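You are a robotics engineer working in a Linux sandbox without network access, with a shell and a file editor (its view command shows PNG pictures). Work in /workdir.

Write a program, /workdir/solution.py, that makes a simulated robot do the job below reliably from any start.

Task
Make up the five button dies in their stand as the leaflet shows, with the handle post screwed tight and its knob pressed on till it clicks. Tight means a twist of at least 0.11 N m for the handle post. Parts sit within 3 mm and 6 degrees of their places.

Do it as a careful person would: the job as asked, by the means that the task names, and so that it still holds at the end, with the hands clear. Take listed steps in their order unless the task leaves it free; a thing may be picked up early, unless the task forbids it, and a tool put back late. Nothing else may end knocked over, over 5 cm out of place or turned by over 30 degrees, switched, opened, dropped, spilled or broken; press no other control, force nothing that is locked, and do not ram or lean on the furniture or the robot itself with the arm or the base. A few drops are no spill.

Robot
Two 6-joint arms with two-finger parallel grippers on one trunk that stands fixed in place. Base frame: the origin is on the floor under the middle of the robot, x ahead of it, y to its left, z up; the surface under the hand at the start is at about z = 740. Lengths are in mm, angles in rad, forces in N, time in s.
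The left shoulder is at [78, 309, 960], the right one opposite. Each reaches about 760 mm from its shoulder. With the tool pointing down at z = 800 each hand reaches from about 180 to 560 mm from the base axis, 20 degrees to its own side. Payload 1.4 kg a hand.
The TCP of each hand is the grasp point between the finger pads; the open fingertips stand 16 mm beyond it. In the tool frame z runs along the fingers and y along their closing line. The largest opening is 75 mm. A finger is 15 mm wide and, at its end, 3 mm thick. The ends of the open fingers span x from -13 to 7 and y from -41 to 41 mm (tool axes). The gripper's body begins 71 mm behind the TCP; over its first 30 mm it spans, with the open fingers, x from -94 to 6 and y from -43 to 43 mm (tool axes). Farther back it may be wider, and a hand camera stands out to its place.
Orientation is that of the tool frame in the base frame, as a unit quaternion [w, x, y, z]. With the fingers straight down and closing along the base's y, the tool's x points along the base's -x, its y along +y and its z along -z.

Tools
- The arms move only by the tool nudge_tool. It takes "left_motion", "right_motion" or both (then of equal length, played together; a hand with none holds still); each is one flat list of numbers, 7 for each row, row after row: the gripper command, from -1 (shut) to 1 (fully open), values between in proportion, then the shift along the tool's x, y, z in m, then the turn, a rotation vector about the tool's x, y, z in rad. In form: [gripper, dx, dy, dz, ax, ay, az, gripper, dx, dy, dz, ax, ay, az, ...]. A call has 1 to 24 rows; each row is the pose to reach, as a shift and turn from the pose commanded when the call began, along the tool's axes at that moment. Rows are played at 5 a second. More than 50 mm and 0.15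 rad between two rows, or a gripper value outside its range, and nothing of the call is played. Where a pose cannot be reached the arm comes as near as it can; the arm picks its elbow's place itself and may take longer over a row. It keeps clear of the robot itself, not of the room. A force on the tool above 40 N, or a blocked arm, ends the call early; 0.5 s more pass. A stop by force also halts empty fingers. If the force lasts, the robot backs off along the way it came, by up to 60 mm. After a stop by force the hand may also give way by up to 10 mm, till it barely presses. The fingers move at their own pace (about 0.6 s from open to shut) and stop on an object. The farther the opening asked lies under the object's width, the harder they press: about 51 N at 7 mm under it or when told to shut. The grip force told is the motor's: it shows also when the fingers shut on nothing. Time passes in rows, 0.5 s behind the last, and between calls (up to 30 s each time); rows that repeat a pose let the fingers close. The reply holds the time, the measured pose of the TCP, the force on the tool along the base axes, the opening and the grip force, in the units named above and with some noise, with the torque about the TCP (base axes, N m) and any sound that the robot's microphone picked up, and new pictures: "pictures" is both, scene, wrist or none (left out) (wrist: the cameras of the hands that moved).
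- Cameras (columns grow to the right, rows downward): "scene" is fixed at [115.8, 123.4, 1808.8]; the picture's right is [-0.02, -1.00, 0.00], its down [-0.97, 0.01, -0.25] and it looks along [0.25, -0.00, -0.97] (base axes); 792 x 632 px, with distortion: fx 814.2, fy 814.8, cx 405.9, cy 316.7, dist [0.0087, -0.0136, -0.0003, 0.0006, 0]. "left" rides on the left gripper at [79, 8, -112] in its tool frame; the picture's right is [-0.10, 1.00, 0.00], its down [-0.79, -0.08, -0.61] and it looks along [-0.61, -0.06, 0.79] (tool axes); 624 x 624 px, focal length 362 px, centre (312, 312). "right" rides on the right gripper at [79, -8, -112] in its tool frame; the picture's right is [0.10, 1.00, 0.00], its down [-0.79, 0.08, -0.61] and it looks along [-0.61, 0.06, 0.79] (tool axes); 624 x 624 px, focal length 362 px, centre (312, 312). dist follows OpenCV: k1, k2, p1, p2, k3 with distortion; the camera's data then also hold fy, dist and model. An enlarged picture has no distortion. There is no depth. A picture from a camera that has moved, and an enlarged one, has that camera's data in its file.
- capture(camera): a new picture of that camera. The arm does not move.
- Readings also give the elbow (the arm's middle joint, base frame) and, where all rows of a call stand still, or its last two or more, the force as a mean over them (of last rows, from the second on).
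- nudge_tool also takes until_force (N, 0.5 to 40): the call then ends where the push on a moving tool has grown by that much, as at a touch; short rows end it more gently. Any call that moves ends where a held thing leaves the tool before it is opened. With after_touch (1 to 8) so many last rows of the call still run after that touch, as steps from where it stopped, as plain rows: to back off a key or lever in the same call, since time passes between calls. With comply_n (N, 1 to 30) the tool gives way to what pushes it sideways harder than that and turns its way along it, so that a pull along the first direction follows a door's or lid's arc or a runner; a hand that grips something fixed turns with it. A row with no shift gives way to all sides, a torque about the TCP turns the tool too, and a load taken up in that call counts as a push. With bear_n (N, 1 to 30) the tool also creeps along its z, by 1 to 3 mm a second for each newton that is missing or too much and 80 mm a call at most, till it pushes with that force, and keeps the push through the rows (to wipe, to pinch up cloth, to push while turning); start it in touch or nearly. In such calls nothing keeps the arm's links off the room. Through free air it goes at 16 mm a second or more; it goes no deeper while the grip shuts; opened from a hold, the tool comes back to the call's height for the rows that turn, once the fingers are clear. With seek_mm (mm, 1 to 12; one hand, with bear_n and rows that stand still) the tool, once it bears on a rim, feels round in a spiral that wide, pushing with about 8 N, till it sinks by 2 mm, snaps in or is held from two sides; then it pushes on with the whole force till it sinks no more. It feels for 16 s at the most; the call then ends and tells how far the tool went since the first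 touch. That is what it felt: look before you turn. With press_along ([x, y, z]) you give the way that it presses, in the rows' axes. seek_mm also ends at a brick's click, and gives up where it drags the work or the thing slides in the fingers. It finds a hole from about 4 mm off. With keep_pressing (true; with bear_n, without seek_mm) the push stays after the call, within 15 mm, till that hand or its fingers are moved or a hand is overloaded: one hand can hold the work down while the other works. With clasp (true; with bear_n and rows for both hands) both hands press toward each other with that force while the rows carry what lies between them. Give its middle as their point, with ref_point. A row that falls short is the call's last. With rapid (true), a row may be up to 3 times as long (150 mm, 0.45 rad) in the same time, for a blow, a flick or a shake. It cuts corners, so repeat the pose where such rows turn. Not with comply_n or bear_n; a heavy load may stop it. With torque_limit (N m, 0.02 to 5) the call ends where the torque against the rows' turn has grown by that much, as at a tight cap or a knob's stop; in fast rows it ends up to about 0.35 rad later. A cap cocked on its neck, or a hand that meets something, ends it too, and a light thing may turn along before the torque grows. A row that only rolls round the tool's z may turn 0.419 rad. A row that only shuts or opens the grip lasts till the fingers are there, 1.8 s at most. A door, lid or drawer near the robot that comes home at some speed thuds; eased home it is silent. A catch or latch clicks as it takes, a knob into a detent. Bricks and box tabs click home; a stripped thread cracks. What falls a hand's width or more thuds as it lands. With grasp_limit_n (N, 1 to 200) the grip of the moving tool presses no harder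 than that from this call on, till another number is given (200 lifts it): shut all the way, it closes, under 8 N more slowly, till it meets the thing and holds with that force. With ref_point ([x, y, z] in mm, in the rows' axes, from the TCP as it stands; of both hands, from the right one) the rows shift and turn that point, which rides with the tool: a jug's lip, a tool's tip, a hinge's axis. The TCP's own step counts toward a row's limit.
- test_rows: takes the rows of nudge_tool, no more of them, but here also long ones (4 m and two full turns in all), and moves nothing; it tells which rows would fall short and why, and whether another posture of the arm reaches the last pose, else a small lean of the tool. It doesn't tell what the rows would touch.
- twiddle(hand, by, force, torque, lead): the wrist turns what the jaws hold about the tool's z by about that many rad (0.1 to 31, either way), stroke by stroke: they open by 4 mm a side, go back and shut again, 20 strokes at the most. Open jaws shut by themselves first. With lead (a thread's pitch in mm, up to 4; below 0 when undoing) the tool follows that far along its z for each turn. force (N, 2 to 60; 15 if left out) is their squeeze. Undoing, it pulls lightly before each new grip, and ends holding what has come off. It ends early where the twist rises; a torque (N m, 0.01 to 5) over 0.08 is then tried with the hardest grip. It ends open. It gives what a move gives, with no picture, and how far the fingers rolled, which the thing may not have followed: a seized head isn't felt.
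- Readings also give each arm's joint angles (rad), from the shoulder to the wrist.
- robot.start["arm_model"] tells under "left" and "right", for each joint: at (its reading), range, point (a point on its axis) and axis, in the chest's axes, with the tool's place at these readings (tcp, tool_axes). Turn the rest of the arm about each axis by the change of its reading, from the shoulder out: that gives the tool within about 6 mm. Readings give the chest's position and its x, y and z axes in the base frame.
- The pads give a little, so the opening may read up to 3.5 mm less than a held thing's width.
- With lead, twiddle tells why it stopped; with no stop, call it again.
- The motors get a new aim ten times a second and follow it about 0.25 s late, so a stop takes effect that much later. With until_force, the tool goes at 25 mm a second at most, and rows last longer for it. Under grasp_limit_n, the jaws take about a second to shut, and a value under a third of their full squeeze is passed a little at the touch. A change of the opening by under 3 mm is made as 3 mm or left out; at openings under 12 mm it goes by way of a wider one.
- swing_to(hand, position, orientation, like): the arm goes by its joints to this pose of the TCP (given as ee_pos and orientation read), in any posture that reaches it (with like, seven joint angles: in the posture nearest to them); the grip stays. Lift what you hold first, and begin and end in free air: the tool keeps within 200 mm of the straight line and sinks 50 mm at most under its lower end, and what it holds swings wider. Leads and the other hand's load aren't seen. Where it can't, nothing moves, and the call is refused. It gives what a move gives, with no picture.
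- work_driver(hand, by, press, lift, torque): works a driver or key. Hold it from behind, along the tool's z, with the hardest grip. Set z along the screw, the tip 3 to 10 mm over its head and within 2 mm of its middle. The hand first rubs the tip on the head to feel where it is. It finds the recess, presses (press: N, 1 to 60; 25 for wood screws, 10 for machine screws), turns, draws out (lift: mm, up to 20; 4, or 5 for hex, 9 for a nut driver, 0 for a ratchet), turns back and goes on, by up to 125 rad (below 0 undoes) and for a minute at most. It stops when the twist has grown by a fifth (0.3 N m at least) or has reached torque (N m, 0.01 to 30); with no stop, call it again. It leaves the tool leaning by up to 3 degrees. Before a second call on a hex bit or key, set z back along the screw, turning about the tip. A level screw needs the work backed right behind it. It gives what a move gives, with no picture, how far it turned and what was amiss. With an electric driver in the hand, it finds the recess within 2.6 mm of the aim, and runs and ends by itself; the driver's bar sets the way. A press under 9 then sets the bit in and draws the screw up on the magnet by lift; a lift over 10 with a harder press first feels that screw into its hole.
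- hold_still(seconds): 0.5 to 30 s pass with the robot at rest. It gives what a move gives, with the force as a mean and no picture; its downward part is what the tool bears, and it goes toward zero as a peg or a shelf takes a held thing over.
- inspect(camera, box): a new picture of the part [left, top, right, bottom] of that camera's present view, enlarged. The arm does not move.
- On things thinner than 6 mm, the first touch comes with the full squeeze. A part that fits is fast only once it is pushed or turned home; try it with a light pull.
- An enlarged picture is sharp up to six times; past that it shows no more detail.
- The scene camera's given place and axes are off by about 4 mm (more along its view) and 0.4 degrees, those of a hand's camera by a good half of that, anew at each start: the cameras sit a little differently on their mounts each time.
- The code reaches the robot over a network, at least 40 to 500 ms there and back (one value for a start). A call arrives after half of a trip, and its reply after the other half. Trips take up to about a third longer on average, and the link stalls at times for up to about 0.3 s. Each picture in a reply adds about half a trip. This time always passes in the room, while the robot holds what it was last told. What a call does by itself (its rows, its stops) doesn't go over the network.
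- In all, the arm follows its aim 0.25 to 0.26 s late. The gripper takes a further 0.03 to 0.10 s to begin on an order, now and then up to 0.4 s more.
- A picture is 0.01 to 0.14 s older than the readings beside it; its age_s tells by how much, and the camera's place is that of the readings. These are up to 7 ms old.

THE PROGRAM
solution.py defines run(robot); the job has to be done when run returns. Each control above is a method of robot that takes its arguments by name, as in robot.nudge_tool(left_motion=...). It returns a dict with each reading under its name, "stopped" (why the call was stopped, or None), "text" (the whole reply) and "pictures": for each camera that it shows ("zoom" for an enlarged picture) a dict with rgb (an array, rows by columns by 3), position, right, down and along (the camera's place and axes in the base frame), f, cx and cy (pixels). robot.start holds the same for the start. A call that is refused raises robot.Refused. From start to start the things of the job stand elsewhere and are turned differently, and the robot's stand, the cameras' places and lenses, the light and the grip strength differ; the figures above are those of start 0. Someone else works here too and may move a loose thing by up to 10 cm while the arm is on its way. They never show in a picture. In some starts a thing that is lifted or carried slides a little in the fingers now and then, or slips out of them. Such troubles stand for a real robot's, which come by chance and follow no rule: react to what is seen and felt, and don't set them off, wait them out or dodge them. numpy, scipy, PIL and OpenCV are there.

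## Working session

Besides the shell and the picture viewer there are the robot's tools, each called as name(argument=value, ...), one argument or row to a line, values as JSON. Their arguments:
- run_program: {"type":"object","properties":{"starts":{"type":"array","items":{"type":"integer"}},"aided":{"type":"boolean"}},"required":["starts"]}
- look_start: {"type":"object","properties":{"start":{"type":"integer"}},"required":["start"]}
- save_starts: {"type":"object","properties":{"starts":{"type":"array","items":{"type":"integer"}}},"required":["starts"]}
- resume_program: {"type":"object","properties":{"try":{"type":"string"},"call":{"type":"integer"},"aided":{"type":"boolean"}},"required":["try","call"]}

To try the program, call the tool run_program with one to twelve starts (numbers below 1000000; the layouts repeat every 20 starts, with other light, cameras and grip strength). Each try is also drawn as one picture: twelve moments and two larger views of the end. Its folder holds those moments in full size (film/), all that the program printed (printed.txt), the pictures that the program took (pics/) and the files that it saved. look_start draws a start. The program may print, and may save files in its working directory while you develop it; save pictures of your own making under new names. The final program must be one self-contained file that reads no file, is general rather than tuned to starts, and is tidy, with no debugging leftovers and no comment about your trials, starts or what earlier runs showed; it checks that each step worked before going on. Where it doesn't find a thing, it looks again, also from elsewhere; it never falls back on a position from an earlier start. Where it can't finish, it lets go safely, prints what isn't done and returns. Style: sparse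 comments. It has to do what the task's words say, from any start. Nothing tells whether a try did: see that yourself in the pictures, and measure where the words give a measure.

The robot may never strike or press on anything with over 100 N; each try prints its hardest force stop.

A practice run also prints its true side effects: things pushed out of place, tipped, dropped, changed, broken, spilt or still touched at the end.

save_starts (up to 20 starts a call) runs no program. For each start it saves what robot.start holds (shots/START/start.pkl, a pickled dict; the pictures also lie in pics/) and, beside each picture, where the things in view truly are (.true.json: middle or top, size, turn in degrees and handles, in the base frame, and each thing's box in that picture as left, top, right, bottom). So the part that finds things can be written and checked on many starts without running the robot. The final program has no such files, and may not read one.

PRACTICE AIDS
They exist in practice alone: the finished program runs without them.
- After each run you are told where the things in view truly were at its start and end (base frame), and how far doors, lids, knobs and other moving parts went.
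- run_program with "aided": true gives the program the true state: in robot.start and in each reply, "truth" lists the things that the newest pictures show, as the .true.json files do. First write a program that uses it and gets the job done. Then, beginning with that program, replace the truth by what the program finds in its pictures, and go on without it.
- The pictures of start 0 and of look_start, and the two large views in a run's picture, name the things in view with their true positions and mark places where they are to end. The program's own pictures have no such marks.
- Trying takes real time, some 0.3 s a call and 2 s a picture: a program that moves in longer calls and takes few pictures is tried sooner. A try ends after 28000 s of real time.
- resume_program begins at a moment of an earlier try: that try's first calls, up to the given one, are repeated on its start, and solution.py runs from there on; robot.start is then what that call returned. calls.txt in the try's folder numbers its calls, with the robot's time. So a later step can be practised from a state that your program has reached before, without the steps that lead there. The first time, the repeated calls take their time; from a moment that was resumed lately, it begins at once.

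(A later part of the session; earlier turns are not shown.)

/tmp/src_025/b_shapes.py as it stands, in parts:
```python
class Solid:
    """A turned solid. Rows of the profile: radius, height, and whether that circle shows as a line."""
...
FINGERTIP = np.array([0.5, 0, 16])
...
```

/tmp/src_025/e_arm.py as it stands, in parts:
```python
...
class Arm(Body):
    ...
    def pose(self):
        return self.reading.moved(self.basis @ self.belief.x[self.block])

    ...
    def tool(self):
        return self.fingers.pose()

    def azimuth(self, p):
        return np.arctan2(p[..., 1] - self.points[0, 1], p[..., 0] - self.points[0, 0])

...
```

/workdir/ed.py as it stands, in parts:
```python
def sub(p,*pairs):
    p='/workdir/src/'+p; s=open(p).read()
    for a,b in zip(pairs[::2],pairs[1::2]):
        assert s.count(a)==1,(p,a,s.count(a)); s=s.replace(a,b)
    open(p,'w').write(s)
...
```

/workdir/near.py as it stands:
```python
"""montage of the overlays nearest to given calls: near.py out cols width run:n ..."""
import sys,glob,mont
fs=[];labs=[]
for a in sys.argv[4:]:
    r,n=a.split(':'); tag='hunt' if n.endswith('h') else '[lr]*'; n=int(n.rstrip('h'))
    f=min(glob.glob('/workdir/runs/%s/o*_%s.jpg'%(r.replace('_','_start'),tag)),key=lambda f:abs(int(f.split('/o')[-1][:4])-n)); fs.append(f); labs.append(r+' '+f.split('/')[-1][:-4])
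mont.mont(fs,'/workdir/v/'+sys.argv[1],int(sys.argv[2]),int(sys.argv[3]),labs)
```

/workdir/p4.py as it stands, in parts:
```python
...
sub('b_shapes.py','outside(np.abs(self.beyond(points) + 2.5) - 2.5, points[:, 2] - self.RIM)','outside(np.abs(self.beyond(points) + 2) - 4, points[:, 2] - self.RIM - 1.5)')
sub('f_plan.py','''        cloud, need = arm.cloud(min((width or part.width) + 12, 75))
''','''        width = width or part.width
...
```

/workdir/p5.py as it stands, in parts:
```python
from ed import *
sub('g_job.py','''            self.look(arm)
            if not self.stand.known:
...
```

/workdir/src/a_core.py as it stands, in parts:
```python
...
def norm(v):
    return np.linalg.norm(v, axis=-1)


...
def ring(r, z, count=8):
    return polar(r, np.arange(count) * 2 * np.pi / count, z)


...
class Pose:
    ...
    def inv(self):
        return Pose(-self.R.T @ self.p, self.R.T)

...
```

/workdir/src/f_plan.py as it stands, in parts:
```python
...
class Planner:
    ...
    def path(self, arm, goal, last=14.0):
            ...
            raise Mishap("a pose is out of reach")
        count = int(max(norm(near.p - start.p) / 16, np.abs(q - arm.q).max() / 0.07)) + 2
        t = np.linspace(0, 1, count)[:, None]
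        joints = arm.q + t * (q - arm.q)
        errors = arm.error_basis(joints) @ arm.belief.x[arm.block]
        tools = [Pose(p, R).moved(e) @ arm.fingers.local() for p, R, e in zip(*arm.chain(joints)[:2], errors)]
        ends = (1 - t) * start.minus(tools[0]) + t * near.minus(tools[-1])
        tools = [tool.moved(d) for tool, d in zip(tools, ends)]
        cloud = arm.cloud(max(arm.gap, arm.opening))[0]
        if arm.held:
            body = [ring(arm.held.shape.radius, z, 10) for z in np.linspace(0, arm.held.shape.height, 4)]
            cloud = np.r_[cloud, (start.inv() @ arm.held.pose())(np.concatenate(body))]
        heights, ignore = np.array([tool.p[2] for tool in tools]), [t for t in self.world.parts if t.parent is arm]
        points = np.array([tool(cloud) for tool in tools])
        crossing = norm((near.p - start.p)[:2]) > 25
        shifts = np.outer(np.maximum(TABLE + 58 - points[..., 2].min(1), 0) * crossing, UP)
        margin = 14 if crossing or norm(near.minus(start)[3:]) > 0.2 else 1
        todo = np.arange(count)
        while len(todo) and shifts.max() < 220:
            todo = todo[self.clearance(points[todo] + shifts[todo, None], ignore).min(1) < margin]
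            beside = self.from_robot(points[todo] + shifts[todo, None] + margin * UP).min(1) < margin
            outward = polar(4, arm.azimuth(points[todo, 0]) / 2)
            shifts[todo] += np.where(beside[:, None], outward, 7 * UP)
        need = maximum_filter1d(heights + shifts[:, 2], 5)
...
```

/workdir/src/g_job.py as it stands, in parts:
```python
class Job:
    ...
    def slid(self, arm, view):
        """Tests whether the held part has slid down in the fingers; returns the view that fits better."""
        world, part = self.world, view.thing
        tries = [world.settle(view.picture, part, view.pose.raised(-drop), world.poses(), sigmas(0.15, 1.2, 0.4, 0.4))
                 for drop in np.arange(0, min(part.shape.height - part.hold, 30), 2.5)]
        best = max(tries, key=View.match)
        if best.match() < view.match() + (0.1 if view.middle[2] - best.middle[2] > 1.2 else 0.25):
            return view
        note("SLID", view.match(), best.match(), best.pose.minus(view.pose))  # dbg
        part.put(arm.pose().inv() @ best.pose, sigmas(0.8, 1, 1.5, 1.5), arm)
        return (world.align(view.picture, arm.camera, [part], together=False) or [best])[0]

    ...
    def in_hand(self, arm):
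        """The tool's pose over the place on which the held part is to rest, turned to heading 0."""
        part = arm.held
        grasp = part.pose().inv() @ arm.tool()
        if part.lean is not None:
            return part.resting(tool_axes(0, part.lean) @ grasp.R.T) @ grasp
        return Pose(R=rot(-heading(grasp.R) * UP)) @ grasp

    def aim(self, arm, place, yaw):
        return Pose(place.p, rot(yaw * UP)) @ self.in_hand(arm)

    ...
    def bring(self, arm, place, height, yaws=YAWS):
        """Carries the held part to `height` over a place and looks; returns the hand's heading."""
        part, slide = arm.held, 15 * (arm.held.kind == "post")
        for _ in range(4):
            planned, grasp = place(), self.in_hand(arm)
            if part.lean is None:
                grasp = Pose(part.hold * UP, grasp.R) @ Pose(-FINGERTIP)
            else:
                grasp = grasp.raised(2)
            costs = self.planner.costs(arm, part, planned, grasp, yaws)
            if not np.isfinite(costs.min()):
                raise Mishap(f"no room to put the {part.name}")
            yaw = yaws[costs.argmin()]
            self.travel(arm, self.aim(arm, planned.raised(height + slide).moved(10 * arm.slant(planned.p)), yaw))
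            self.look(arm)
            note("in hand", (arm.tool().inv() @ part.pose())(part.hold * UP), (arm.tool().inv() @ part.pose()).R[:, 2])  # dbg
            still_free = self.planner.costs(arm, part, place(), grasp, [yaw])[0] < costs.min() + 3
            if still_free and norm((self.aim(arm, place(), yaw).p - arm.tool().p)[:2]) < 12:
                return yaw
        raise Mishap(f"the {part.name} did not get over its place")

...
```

```bash
cd /workdir && for r in runs/01[5-9]* runs/02*; do [ -f $r/notes.txt ] && grep -H -E "SLID|SLIP" $r/notes.txt | cut -c6-170; done | grep -v "^025\|^024\|^023" | head -90; ls runs | cut -c1-3 | uniq -c | tr '\n' ' '
```

```text
020_start14/notes.txt: 151 SLIP black anvil [589.37 356.04 740.  ] [583.58 354.66 831.02]
022_start0/notes.txt: 229 SLIP green anvil [365.02  31.75 740.  ] [360.49  34.54 844.52]
022_start0/notes.txt: 548 SLID 0.57 0.73 [-2.76  1.58  0.71  0.06  0.11 -0.  ]
022_start12/notes.txt: 524 SLID 0.65 0.81 [ 0.5   0.47  1.03  0.08 -0.09 -0.  ]
022_start14/notes.txt: 293 SLID 0.34 0.81 [ 0.02 -0.03 -4.02 -0.02 -0.01 -0.  ]
022_start14/notes.txt: 329 SLIP red sleeve [ 569.75 -136.68  740.  ] [ 566.3  -137.69  821.01]
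022_start15/notes.txt: 351 SLIP blue sleeve [199.92 528.51 740.  ] [204.47 529.69 807.86]
022_start20/notes.txt: 525 SLID 0.64 0.77 [-2.08  1.24  2.05  0.01  0.01 -0.  ]
022_start34/notes.txt:  37 SLID 0.60 0.77 [ 0.17  0.08 -0.72 -0.   -0.   -0.  ]
022_start34/notes.txt: 319 SLIP red sleeve [446.64  19.62 740.  ] [444.52  15.76 841.27]
022_start34/notes.txt: 751 SLIP black plunger [551.62 204.15 740.  ] [547.69 204.8  845.27]
022_start9/notes.txt:  38 SLID 0.19 0.56 [ -2.04  -3.65 -15.11   0.01   0.01   0.  ]
022_start9/notes.txt: 335 SLIP blue sleeve [363.56 457.28 740.  ] [362.01 455.6  816.1 ]
029_start25/notes.txt: 380 SLID 0.22 0.77 [ 0.66 -0.81 -4.19 -0.02 -0.02 -0.  ]
029_start25/notes.txt: 503 SLID 0.28 0.74 [-0.18 -0.12 -4.42  0.   -0.01 -0.  ]
029_start28/notes.txt: 108 SLID 0.25 0.71 [ -0.32   0.29 -13.87   0.01   0.01   0.  ]
029_start28/notes.txt: 229 SLIP blue anvil [ 412.27 -213.74  740.  ] [ 410.26 -213.89  819.58]
029_start34/notes.txt: 382 SLIP black plunger [588.27 289.09 740.  ] [584.64 289.03 829.79]
029_start34/notes.txt: 427 SLID 0.51 0.80 [ 0.37  0.36 -0.9   0.   -0.   -0.  ]
029_start45/notes.txt: 261 SLID 0.38 0.71 [ 0.82 -1.19 -3.15 -0.   -0.    0.  ]
029_start45/notes.txt: 304 SLIP red anvil [345.59 434.56 740.  ] [346.9  434.99 824.12]
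029_start45/notes.txt: 527 SLID 0.54 0.81 [ 0.6   0.2  -1.8   0.    0.01 -0.  ]
029_start47/notes.txt: 316 SLIP blue sleeve [305.19 420.04 740.  ] [303.34 418.13 827.28]
029_start47/notes.txt: 378 SLIP red sleeve [382.02 -36.29 740.  ] [377.93 -32.04 825.9 ]
      1 002       1 003       1 004       1 005       3 006       2 007       1 008       1 009       1 010       1 011       1 012       1 013       1 014       1 015       1 016       1 017      10 018       1 019      10 020       1 021       8 022       8 023      12 024       8 025      10 029 
```

```bash
cd /workdir && cp -r src /tmp/src_029 && sed -n 128,162p src/b_shapes.py && sed -n 1,40p src/a_core.py && python3 - <<'E'
from ed import *
sub('g_job.py','min(part.shape.height - part.hold, 30)','min(part.shape.height - part.hold, 50)',
'''        part, slide = arm.held, 15 * (arm.held.kind == "post")
        for _ in range(4):
            planned, grasp = place(), self.in_hand(arm)
''','''        part = arm.held
        for _ in range(5):
            planned, grasp = place(), self.in_hand(arm)
            slide = arm.sag() if norm((planned.p - part.pose().p)[:2]) > 40 else min(arm.sag(), 15)
''',
'''            if still_free and norm((self.aim(arm, place(), yaw).p - arm.tool().p)[:2]) < 12:''',
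'''            if still_free and slide <= 15 and norm((self.aim(arm, place(), yaw).p - arm.tool().p)[:2]) < 12:''')
sub('e_arm.py','''    def azimuth(self, p):''','''    def sag(self):
        """How far a held post may yet slide before its neck catches in the fingers."""
        fingertip = (self.held.pose().inv() @ self.tool())(FINGERTIP)
        return max(NECK - fingertip[2], 0) * (self.held.kind == "post")

    def azimuth(self, p):''')
sub('f_plan.py','''        cloud = arm.cloud(max(arm.gap, arm.opening))[0]
        if arm.held:
            body = [ring(arm.held.shape.radius, z, 10) for z in np.linspace(0, arm.held.shape.height, 4)]
            cloud = np.r_[cloud, (start.inv() @ arm.held.pose())(np.concatenate(body))]
''','''        cloud, crossing = arm.cloud(max(arm.gap, arm.opening))[0], norm((near.p - start.p)[:2]) > 25
        if part := arm.held:
            body = [ring(part.shape.radius, z, 10) for z in np.linspace(-arm.sag() * crossing, part.shape.height, 5)]
            cloud = np.r_[cloud, (start.inv() @ part.pose())(np.concatenate(body))]
''','''        crossing = norm((near.p - start.p)[:2]) > 25
''','')
E
awk '$1<=330' runs/029_start91/notes.txt | cut -c1-200 | grep -v " went \|in hand\|text\|stroke\|twist\|gap \|at grasp" | head -150
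```

```text
DIES = {"black": 19.0, "blue": 16.5, "red": 14.0, "green": 11.5, "yellow": 9.5}
SIZED, FASTENED = ("anvil", "sleeve"), ("post", "knob")
SOCKETS = {colour: polar(64.1, -72 * DEG * i) for i, colour in enumerate(DIES)}

DISC = Solid([(0, 5, 0), (97, 5, 0), (97, 21.8, 0), (94.8, 24, 0), (0, 24, 0)])
STUD = Solid([(3.8, 24, 0), (3.8, 37, 1), (3, 38, 0), (0, 38, 0)])
POST = Solid([(0, 0, 0), (12.8, 0, 1), (12.8, 15, 0), (13, 15.01, 1), (13, 62, 0), (9.5, 76, 0), (11.1, 88, 1),
              (5, 88, 1), (5, 99, 0), (4, 100, 1), (0, 100, 0)])
KNOB = Solid([(0, 0, 0), (13, 0, 0), (19, 6, 0), (20, 12.5, 0), (19.5, 18, 0), (15.3, 25.5, 0), (6.6, 29.7, 0), (0, 30, 0)])

# A finger's silhouette in the tool frame, with y counted outward from half the opening.
FINGER = np.array([(7.7, 23.5, -52.5), (6.8, 7.4, -11.6), (6.6, 2.6, 16), (5.3, 0.5, 16.8), (-4.8, 0.5, 16.9),
                   (-15.4, 0.2, 4.3), (-31.1, 1.2, -13.2), (-41.4, 1.7, -25.9)])
FINGERTIP = np.array([0.5, 0, 16])
FINGER_ROOT = np.array([(9, 3, -62), (9, 25, -62), (-70, 2, -62), (-70, 25, -62)])


def socket(colour):
    r = DIES[colour]
    return Solid([(r + 8.5, 24.1, 1), (r + 5, 24.1, 1), (r + 5, 37.5, 0), (r + 4.5, 38, 1), (r - 1.6, 38, 1),
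                  (r - 2.7, 36.9, 1), (r - 2.7, 24.1, 0)], bore=r - 2.7, at=SOCKETS[colour])


def anvil(r):
    return Solid([(0, 0, 0), (r - 3, 0, 1), (r - 3, 12, 0), (r, 12, 1), (r, 27, 1), (r - 1, 28, 1),
                  (r - 2.1, 28, r < 12), (0, 28, 0)])


def sleeve(r):
    return Solid([(r + 0.3, 0, 1), (r + 4.2, 0, 1), (r + 4.2, 29.5, 1), (r + 3.7, 30, 0), (r + 1.35, 30, 1),
                  (r + 0.3, 28.85, 1), (r + 0.3, 0, 0)], bore=r + 0.3)


def plunger(r):
    return Solid([(0, 0, 0), (r, 0, 1), (r, 20, 0), (r + 3, 20, 1), (r + 3, 33, 0), (r, 37, 1), (0, 37, 0)])
"""Makes up five button dies in their stand: post, anvils, sleeves, plungers, knob.

Every thing has an outline model that is fitted to the pictures. One Kalman filter holds the
places of the things and the error of each arm's readings, so each move is aimed by sight.
"""
import re
from itertools import islice, product
from typing import NamedTuple

import cv2
import numpy as np
from scipy.linalg import block_diag
from scipy.ndimage import maximum_filter1d
from scipy.optimize import linear_sum_assignment
from scipy.spatial.transform import Rotation

DEG = np.pi / 180
UP = np.array([0.0, 0.0, 1.0])
TABLE = 740.0
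PLATFORM = np.array([166.0, 0, 862])  # a point on the front edge of the robot's own platform
TWIST = 0.11
YAWS = np.arange(0, 360, 15) * DEG

# Ranges of log(red/green), log(blue/green) and log brightness, all relative to the table top.
COLOURS = {
    "table": ((-0.06, -0.07, -0.8), (0.06, 0.07, 0.6)),
    "pale": ((0.11, -0.02, -0.5), (0.26, 0.2, 1.5)),
    "ground": ((-0.05, -0.06, -0.6), (0.23, 0.18, 1.5)),
    "steel": ((-0.05, -0.06, -3), (0.3, 0.25, 1.5)),
    "black": ((0.1, -0.05, -3), (0.42, 0.22, -0.3)),
    "blue": ((-0.4, 0.38, -3), (0.25, 1, 1)),
    "red": ((0.72, -0.1, -3), (1.8, 0.3, 1)),
    "green": ((-0.8, -0.55, -3), (-0.05, -0.15, 1)),
    "yellow": ((0.1, -1.4, -0.4), (0.38, -0.48, 1)),
    "brass": ((0.25, -1, -1.2), (0.52, -0.28, 1)),
    "beech": ((0.23, -0.42, -0.6), (0.5, -0.16, 1)),
    "walnut": ((0.36, -0.32, -1.3), (0.75, 0.02, 0.2)),
}


   0 look scene tray:73
   0 look scene leaflet:90/0.3
   0 look fingers fingers:94 [-1.5  1.6  1.1] [-0.1  0.   0.1]
   0 look fingers fingers:93 [-2.3 -0.7  3.9] [0.1 0.  0.1]
  20 look right tray:77/0.5 +s2:81 +p1:68 +p4:75 +post:74 +a3:60 +a1:65 +a0:49 [-5.5 -0.8  5.6] [-3.1  1.3  1.4]
  20 rename black anvil yellow anvil [0.5  0.48 0.32 0.35 0.54]
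  20 rename yellow anvil black anvil [0. 0. 0. 0. 0.]
  23 look right tray:82 post:90/0.2 a1:55 a3:61 s2:82 p1:75 p4:77 +s4:81 +knob:91 +s0:73 [ 2.  -0.9  1.8] [-0.2  0.   0.1]
  27 look right tray:81 post:82/0.4 a1:59 a3:61 s0:81 s2:78 s4:85 p1:79 knob:88 +a2:43 [-1.9 -0.3  0. ] [0.1 0.1 0.1]
  30 look right tray:83/0.5 post:78 a1:59 a3:57 a4:37/0.3 s0:71 s4:80 p1:80 p4:80 knob:89/0.4 [ 1.5 -1.6 -0.9] [-0.5 -0.4  0.1]
  33 look right tray:76/0.5 post:73 a1:67 a3:64 s2:84 p1:76 p4:69 [0.2 0.9 0.8] [0.2 0.2 0. ]
  36 look right tray:79/0.5 post:75 a3:60 a4:48 s2:80 p1:80 p4:76 +a0:43 [-0.9 -0.2 -0.8] [-0.2  0.1 -0. ]
  43 lost red anvil
  43 lost yellow anvil
  43 look left a3:72/0.5 s0:86/0.5 s4:87 +stand:83 [-5.9  7.1  1.7] [-0.4  1.2  1.4]
  46 look left stand:84 tray:86/0.3 a1:60 a3:64 s0:85 s2:86 s4:83 p1:84 [ 0.7 -1.  -1. ] [-0.3 -0.3  0.2]
  49 look left stand:84/0.3 tray:91/0.3 post:81 a3:35/0.2 s2:83 p4:76/0.6 +a0:40 [-0.   0.2  0. ] [-0.4 -0.  -0.3]
  52 look left stand:85/0.5 s4:86 +a2:71 +a4:67 [3.8 0.1 1.2] [-0.2 -0.8  0.1]
  55 look left stand:85 tray:90/0.1 a2:71 s2:85 +p0:77 [ 0.1 -0.1  0.6] [-0.   0.1  0.3]
  58 look left stand:86/0.4 p0:79 [-0.1 -0.1 -0.4] [-0.1 -0.2 -0.1]
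  62 look left stand:92/0.1 +a4:69 +tray:89/0.5 +s1:77 +s3:78 +p2:77 +a4:69 +a2:58 [0.2 2.3 1.5] [ 0.2 -0.2 -0.3]
  65 look left stand:88/0.2 tray:96/0.5 a2:32 a4:72 s1:76 s3:83 p2:81 +p0:74 [ 1.1 -0.5  2.1] [0.1 0.1 0.1]
  65 rename black anvil red anvil [0.45 0.41 0.41 0.29 0.25]
  65 rename red anvil black anvil [0.71 0.37 0.3  0.26 0.24]
  68 look left tray:63/0.4 a0:59 p0:59 +p3:79 [-0.5  2.2  2.1] [-0.2  0.3 -0. ]
  68 ===== post sim 203 real 185 cpu 40
  68 route post right 4.10 10.00 [275.  70. 740.] [  inf 13.71  4.1   4.23  4.07  4.49  4.18]
  74 look right tray:81/0.4 post:79 a3:66 s2:78 p1:82/0.4 p4:74 [-0.4  0.4 -0.4] [-0.1  0.   0. ]
  77 look right tray:71/0.3 post:79 a3:60/0.4 s2:90 p1:72/0.5 p4:78 [ 0.5  0.2 -1.1] [ 0.1 -0.  -0.1]
  81 look right stand:84/0.2 tray:87/0.2 post:82 [-0.8 -3.7 -2.3] [-0.2 -0.5  0.1]
  84 lower 0.20 [-0.8 -0.5  4.1] [ 0.41 -0.72 -7.04]
  85 set down [0.52 0.53 2.52] 0.47 [3.7 6.6 0.5]
  87 route post left 1.20 0.00 None [ 1.17 14.85]
  94 look left stand:84/0.6 tray:89/0.2 post:83 a3:61 s0:94/0.1 [-1.   0.5 -0.8] [ 0.2  0.1 -0.1]
  97 look left stand:86/0.3 post:82 [ 0.4  0.2 -0.1] [-0.1  0.   0.1]
 100 look left stand:85 post:78 s2:83 [ 0.2 -1.  -0.6] [ 0.  -0.1 -0.1]
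 102 look left stand:86 post:81 s2:90/0.4 [0.3 0.3 0. ] [0.  0.  0.2]
 102 above seen [0.4  0.56 3.33] 0.03
 103 pushed [ 0.59  0.21 -7.5 ] [-0.9  0.1 -0.4]
 106 look left stand:85 post:83 s2:95/0.1 [-0.5  3.5  0.6] [ 0.  -0.1 -0. ]
 110 look left stand:80 post:82 [ 2.7 -0.1 -0.1] [ 0.2  0.  -0.2]
 112 look left stand:81 post:82 [ 0.1  0.1 -0.1] [-0. -0.  0.]
 114 look left stand:82 post:77 [ 0.4 -0.1 -0.1] [-0.1 -0.   0.1]
 117 look left stand:86 post:83 [ 0.9  1.1 -0. ] [ 0.2 -0.   0.1]
 121 look left stand:80 post:81 [1.1 0.6 0.1] [ 0.1 -0.   0. ]
 123 look left stand:81 post:82 [0.1 0.  0. ] [-0.  0.  0.]
 125 look left stand:82 post:79 [ 0.3  0.4 -0.1] [-0.1  0.   0.1]
 128 look left stand:86 post:83 [0.3 0.8 0.3] [ 0.1 -0.1  0. ]
 132 look left stand:81 post:82 [ 0.6  0.7 -0.1] [-0.1  0.1  0.1]
 134 look left stand:80 post:83 [ 0.   0.2 -0. ] [-0. -0.  0.]
 136 look left stand:82 post:77 [ 0.1 -0.2 -0.1] [ 0. -0. -0.]
 139 look left stand:86 post:80 [0.5 1.  0. ] [ 0.1 -0.   0.1]
 143 look left stand:81 post:82 [ 0.  -0.1  0.1] [ 0. -0. -0.]
 145 look left stand:80 post:83 [0.2 0.2 0. ] [-0. -0.  0.]
 147 look left stand:82 post:77 [ 0.   0.2 -0.1] [-0.  0.  0.]
 150 look left stand:86 post:84 [0.1 0.3 0.2] [0.2 0.1 0. ]
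 154 look left stand:80 post:82 [-0.   0.1  0.1] [ 0. -0. -0.]
 156 look left stand:81 post:83 [ 0. -0. -0.] [-0. -0.  0.]
 158 look left stand:82 post:78 [ 0.2  0.2 -0. ] [ 0.  -0.1  0. ]
 161 look left stand:86 post:84 [0.4 0.3 0.4] [ 0.1 -0.1  0. ]
 165 look left stand:80 post:82 [ 0.2  0.  -0. ] [-0.   0.   0.1]
 167 look left stand:81 post:83 [-0.  0. -0.] [-0.  0.  0.]
 169 look left stand:83 post:76 [ 0.3 -0.1 -0.1] [-0.  -0.1 -0. ]
 172 look left stand:86 post:83 [0.5 1.3 0.3] [ 0.1 -0.1  0.1]
 176 look left stand:80 post:80 [0.1 0.4 0.1] [0.1 0.  0. ]
 178 look left stand:80 post:82 [ 0.1  0.  -0.1] [-0. -0.  0.]
 180 look left stand:82 post:78 [0.2 0.1 0. ] [-0. -0. -0.]
 182 look left stand:87 post:81 s2:97/0.2 [-0.5 -0.3 -0.2] [ 0.1 -0.  -0. ]
 191 look left stand:84 tray:87/0.3 post:80 a3:64 s2:85 [ 0.2 -0.7 -0.5] [-0.1 -0.1 -0. ]
 191 seated? post [ 0.13 -0.12 -0.16] 0.36 0.80
 191 ===== black anvil sim 487 real 462 cpu 60
 191 route black anvil left 2.20 10.00 None [2.23  inf]
 195 look left tray:79/0.3 a0:76 s3:90/0.4 p0:75 p2:68 p3:70 [ 0.6  0.3 -0.2] [-0.2 -0.1 -0. ]
 198 look left tray:92/0.2 a0:70 s3:83/0.6 p0:76 p2:54/0.3 p3:68 [ 0.3 -0.9  0.1] [ 0.1 -0.1 -0.1]
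 202 look left stand:84/0.5 post:81/0.3 a0:75 a3:56/0.3 [-1.9  0.   0.1] [-0.   0.2 -0. ]
 204 look left stand:84/0.5 post:78/0.4 a0:77 a3:55/0.3 [-0.1 -0.1 -0.1] [ 0.1  0.  -0.1]
 204 above seen [-0.49  0.7   1.08] 0.05
 205 pushed [ 0.59  0.34 -6.38] [ 0.2  0.5 -0.5]
 206 home [ 0.63  0.2  -1.16] [-0.6 -0.4  1.6]
 209 look left stand:83/0.5 post:82/0.5 a0:87 a3:58 s4:98/0.1 p1:90/0.2 [-0.4 -0.  -0.1] [-0.  0.  0.]
 209 seated? black anvil [ 0.27 -0.16 -0.4 ] 0.44 0.87
 209 ===== blue anvil sim 525 real 498 cpu 63
 209 route blue anvil right 4.40 10.00 [275.  40. 740.] [ inf  inf 4.42 4.46 4.44 4.58 4.77]
 216 look right tray:74/0.3 a1:77 a3:58 s0:87/0.5 p1:73 p4:75 knob:74/0.5 [-0.3  0.  -0.4] [0.1 0.  0.1]
 219 look right tray:72/0.2 a1:69 a3:59 s0:89/0.4 p1:72 p4:85/0.2 knob:72/0.5 [ 0.2 -0.1 -0.1] [ 0.1 -0.1  0. ]
 223 look right stand:86/0.1 tray:82/0.2 a1:73 s4:82/0.5 [ 1.5 -1.4 -1.9] [0.  0.3 0.1]
 226 lower -0.10 [-0.7 -1.   1.4] [ 0.32  2.11 -4.35]
 227 set down [-0.62 -1.31  1.31] 0.46 [-0.7 -0.9  0.2]
 229 route blue anvil left 1.60 0.00 None [1.61  inf]
 236 look left stand:86/0.2 a1:63 [-0.7  1.1  0.6] [-0.   0.1  0. ]
 239 look left stand:86/0.1 a1:67 [-0.5 -0.2  0.4] [ 0.2 -0.1  0.3]
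 243 look left stand:81 post:76 a0:80 a1:79 p0:73/0.2 [-0.  -0.2 -0.2] [ 0.  -0.   0.1]
 245 look left stand:81/0.6 post:79 a0:81 a1:80 p0:60/0.2 [ 0.   0.3 -0.1] [ 0.1 -0.   0. ]
 245 above seen [-0.45 -0.23  1.85] 0.19
 246 pushed [ 0.75 -0.07 -3.48] [-1.4  0.4  2.5]
 247 home [ 0.91  0.26 -1.64] [-0.8 -0.2  3.5]
 250 look left stand:80/0.6 post:81 a0:82 a1:81 [ 0.4 -0.6 -0.4] [-0.  -0.1 -0. ]
 250 seated? blue anvil [-0.25  0.27 -0.53] 0.38 0.81
 250 ===== red anvil sim 622 real 577 cpu 71
 250 route red anvil right 5.30 30.00 [275.  70. 740.] [ inf  inf 5.27 5.27 5.26 5.36 5.46]
 257 lost red anvil
 257 look right  [0. 0. 0.] [0. 0. 0.]
 257 PRINT the red anvil is not where it was
 260 look right  [0. 0. 0.] [0. 0. 0.]
 263 look right tray:83/0.1 p4:76 [-0.3  0.2 -0.2] [-0.1  0.1 -0. ]
 266 look right tray:84/0.4 a3:24/0.1 s2:83 p1:73/0.4 p4:70 [-0.2 -0.7 -0.2] [ 0.2 -0.   0. ]
 269 look right tray:88/0.2 p4:72 [0.3 0.1 0.3] [ 0.  -0.1 -0. ]
 272 look right tray:85/0.5 a3:67 s2:83 p1:78 p4:69 [ 0.4 -0.1  0.3] [ 0.1 -0.2  0. ]
 275 look right stand:82/0.1 tray:76/0.6 a3:64 s0:75 s4:86 p1:77 p4:73 knob:88 [0.6 0.  0.3] [0.1 0.  0.1]
 278 look right stand:68/0.4 tray:85/0.5 tray:9/0.2 post:79/0.2 a3:60 s2:78 p1:76/0.5 p4:77 [-0.9  0.6  0.3] [-0.2 -0.1 -0.1]
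 281 look right stand:63/0.4 tray:81/0.4 tray:1/0.1 a3:80/0.2 s2:78 [-0.  -0.5 -0.2] [-0.1  0.1  0. ]
 284 look right stand:66/0.3 tray:70 post:71/0.2 a0:48/0.3 a3:65 s0:80 s2:79 s4:84 p1:81 knob:89 [0.3 0.  0.8] [ 0.1  0.1 -0.1]
 287 look right p4:70 knob:93 [ 0.8 -1.6 -0.4] [-0.4 -0.5  0.3]
 291 look right stand:69/0.4 tray:83/0.4 a0:62 a3:47 s2:81 s4:71 p1:74 p4:79 [ 1.1  1.6 -0.4] [-0.1 -0.   0.1]
 294 look right tray:74/0.1 a3:76/0.2 s0:83 p1:78 knob:88 [0.5 0.4 1.1] [ 0.2 -0.2 -0.2]
 297 look right stand:83/0.1 tray:82/0.5 a3:55 s0:71 s4:79 p1:79 p4:76 knob:89/0.4 [-0.   0.3  0. ] [-0.2  0.   0.1]
 304 look left stand:84/0.3 tray:90/0.3 s2:81 p4:85/0.5 +a2:43 [-1.1  0.7 -0.8] [ 0.1 -0.2 -0. ]
 304 route red anvil right 5.60 30.00 [275.  70. 740.] [ inf  inf 5.63 5.64 5.63 5.73 5.83]
 311 lost red anvil
 311 look right  [0. 0. 0.] [0. 0. 0.]
 311 PRINT the red anvil is not where it was
 314 look right  [0. 0. 0.] [0. 0. 0.]
 317 look right tray:84/0.1 p4:75 [-0.3 -0.1 -0.3] [ 0.1  0.2 -0.2]
 320 look right tray:84/0.4 a3:21/0.1 s2:83 p1:76/0.3 p4:67 [-0.2 -0.4  0.2] [0.2 0.  0. ]
 323 look right tray:88/0.2 p4:62 knob:92/0.2 [ 0.1  0.4 -0.4] [-0. -0.  0.]
 326 look right tray:81/0.5 a3:65 s2:83 p1:78 p4:69 [-0.   0.2  0.3] [ 0.1 -0.2  0. ]
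 329 look right stand:83/0.1 tray:76/0.5 a3:64 s0:75 s4:84 p1:78 p4:76 knob:86 [ 0.4 -0.2  0.2] [-0.   0.1  0.2]
```

```bash
cd /workdir && sed -i 's/^STUD = /NECK = 76.0  # height of the post'"'"'s narrowest place\nSTUD = /' src/b_shapes.py && python3 - <<'E'
from ed import *
sub('b_shapes.py','''NECK = 76.0  # height of the post's narrowest place
STUD = Solid([(3.8, 24, 0), (3.8, 37, 1), (3, 38, 0), (0, 38, 0)])
''','''STUD = Solid([(3.8, 24, 0), (3.8, 37, 1), (3, 38, 0), (0, 38, 0)])
NECK = 76.0
''','(9.5, 76, 0)','(9.5, NECK, 0)')
E
python3 near.py b1.jpg 3 520 029_91:27 029_91:36 029_91:49 029_91:304 029_91:257 029_91:65; awk '$1>=330 && $1<=420' runs/029_start91/notes.txt | cut -c1-170 | grep -v " went \|in hand\|text\|stroke\|twist\|gap \|at grasp" | head -40
```

```text
 332 look right stand:71/0.4 tray:84/0.5 tray:34/0.1 post:82/0.2 a3:60 s2:79 p1:76/0.6 p4:79 [-0.7 -0.3  0.1] [-0.  -0.2 -0.2]
 335 look right stand:62/0.4 tray:83/0.4 tray:0/0.1 a3:79/0.2 s2:79 [-0.2 -0.2 -0.3] [-0.2  0.2 -0. ]
 338 look right stand:66/0.3 tray:72 post:82/0.1 a0:46/0.3 a3:65 s0:81 s2:77 s4:84 p1:78 knob:87 [-0.4 -0.2  0.3] [ 0.1  0.  -0. ]
 341 look right p4:75 knob:91 [ 0.4 -0.7 -0.2] [-0.2 -0.2  0.1]
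 345 look right stand:63/0.4 tray:77/0.4 a0:43 a3:45 s2:80 s4:74 p1:72 p4:72 [ 1.4  0.1 -0.1] [-0.  0. -0.]
 348 look right tray:69/0.1 a3:74/0.2 s0:83 p1:77 knob:87 [0.6 0.3 0.6] [ 0.1 -0.2 -0.1]
 351 look right stand:83/0.1 tray:82/0.5 a3:56 s0:71 s4:78 p1:78 p4:73 knob:88/0.4 [ 0.   0.1 -0.2] [-0. -0. -0.]
 358 look left stand:84/0.3 tray:90/0.3 s2:81 p4:84/0.4 [-0.5  0.7 -0.8] [-0.  -0.1  0. ]
 365 look right stand:83/0.1 tray:85/0.3 a3:56 s0:81 s2:83 s4:78 p1:83 knob:85/0.3 [-0.1  0.4 -0.6] [-0.  -0.2 -0.1]
 372 look left stand:82 tray:90/0.3 post:73 a0:75/0.4 a1:79 a3:60 s0:85 s2:85 s4:81 p1:82 [ 0.4  0.7 -0.3] [ 0.1 -0.1 -0. ]
 375 look left stand:83/0.5 post:80/0.4 a0:76 a3:63 s0:84 s4:86 [-0.4  0.8  0.4] [-0.   0.  -0.2]
 379 look left stand:84/0.4 tray:86/0.1 post:72/0.3 a1:67/0.2 p0:77 [ 0.2  0.2 -0.2] [0.  0.1 0.1]
 382 look left stand:84 tray:90/0.1 tray:81/0.2 post:84 a0:80 a1:78 s2:89/0.5 p0:76 +a2:71 [-0.2  0.2 -0.1] [-0.1 -0.1  0.1]
 382 route red anvil left 1.20 10.00 None [1.19  inf]
 385 look left stand:81/0.1 tray:88/0.3 a2:80 a4:60/0.3 s1:81/0.4 s3:78 p0:79 p2:75 p3:66/0.5 [-1.7 -1.5  0.5] [-0.   0.  -0.1]
 388 look left stand:96/0.0 tray:75/0.2 a2:72 a4:58/0.4 s1:83/0.2 s3:80 p0:73/0.3 p2:83/0.3 p3:54/0.2 [-0.2 -0.8 -0.3] [ 0.2  0.  -0.1]
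 391 look left stand:79/0.3 tray:88/0.1 post:80 a1:75 a2:72 s2:97/0.1 [-0.1  0.5 -0.3] [0.  0.1 0. ]
 393 look left stand:81/0.3 tray:88/0.1 post:81 a1:77 a2:76 s2:97/0.1 [-0.2 -0.1 -0. ] [-0.1  0.1  0. ]
 393 above seen [-0.62 -1.06  1.05] 0.12
 394 pushed [ 0.5  -0.68 -5.69] [-0.1  0.8  0.7]
 395 home [ 0.5  -0.45 -0.32] [0.3 0.1 2.5]
 398 look left stand:80/0.3 tray:90/0.1 post:82 a1:80 a2:83 s2:95/0.2 [-0.6 -0.8 -0.4] [ 0.1  0.  -0.1]
 398 seated? red anvil [-0.08  0.33 -0.  ] 0.07 0.83
 398 ===== green anvil sim 1015 real 851 cpu 104
 398 route green anvil left 2.80 10.00 None [2.79 5.53]
 401 look left tray:78/0.2 a3:55 s0:85 s2:83/0.4 s4:87 p1:81/0.4 knob:79/0.5 [ 0.6  0.6 -2.1] [ 0.4 -0.1  0. ]
 404 look left tray:77/0.2 a3:57 s0:84/0.5 s2:82/0.6 s4:87 p1:79/0.4 knob:68/0.3 [-0.6 -0.2 -0.7] [ 0.1 -0.1 -0.2]
 407 look left stand:83/0.4 post:76 a1:87/0.3 a2:71/0.5 a3:67 s2:85 p1:88/0.3 p4:79/0.3 [-0.4  0.1  0.5] [ 0.1  0.1 -0. ]
 409 look left stand:83/0.3 post:78 a1:85/0.2 a2:71/0.4 a3:69 s2:86 p1:90/0.2 [ 0.   0.5 -0.1] [-0.  0.  0.]
 409 above seen [-0.6   0.52  0.77] 0.36
 410 pushed [ 0.38 -0.31 -5.36] [0.7 0.4 1.2]
 411 home [ 0.39 -0.55 -0.59] [0.1 0.6 2.7]
 414 look left stand:84/0.3 post:78 a1:88/0.3 a2:67/0.4 a3:66 s2:86/0.5 p1:87/0.3 [-0.3 -0.1 -0.4] [-0.  0. -0.]
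 414 seated? green anvil [ 0.13 -0.2  -1.38] 1.48 0.66
 414 ===== yellow anvil sim 1050 real 884 cpu 107
 414 route yellow anvil left 1.80 0.00 None [1.75  inf]
 418 look left stand:83/0.1 tray:94/0.2 a1:84/0.3 a4:59 s1:80 p2:46/0.2 [-1.4  0.3  0.1] [ 0.  -0.3 -0. ]
```

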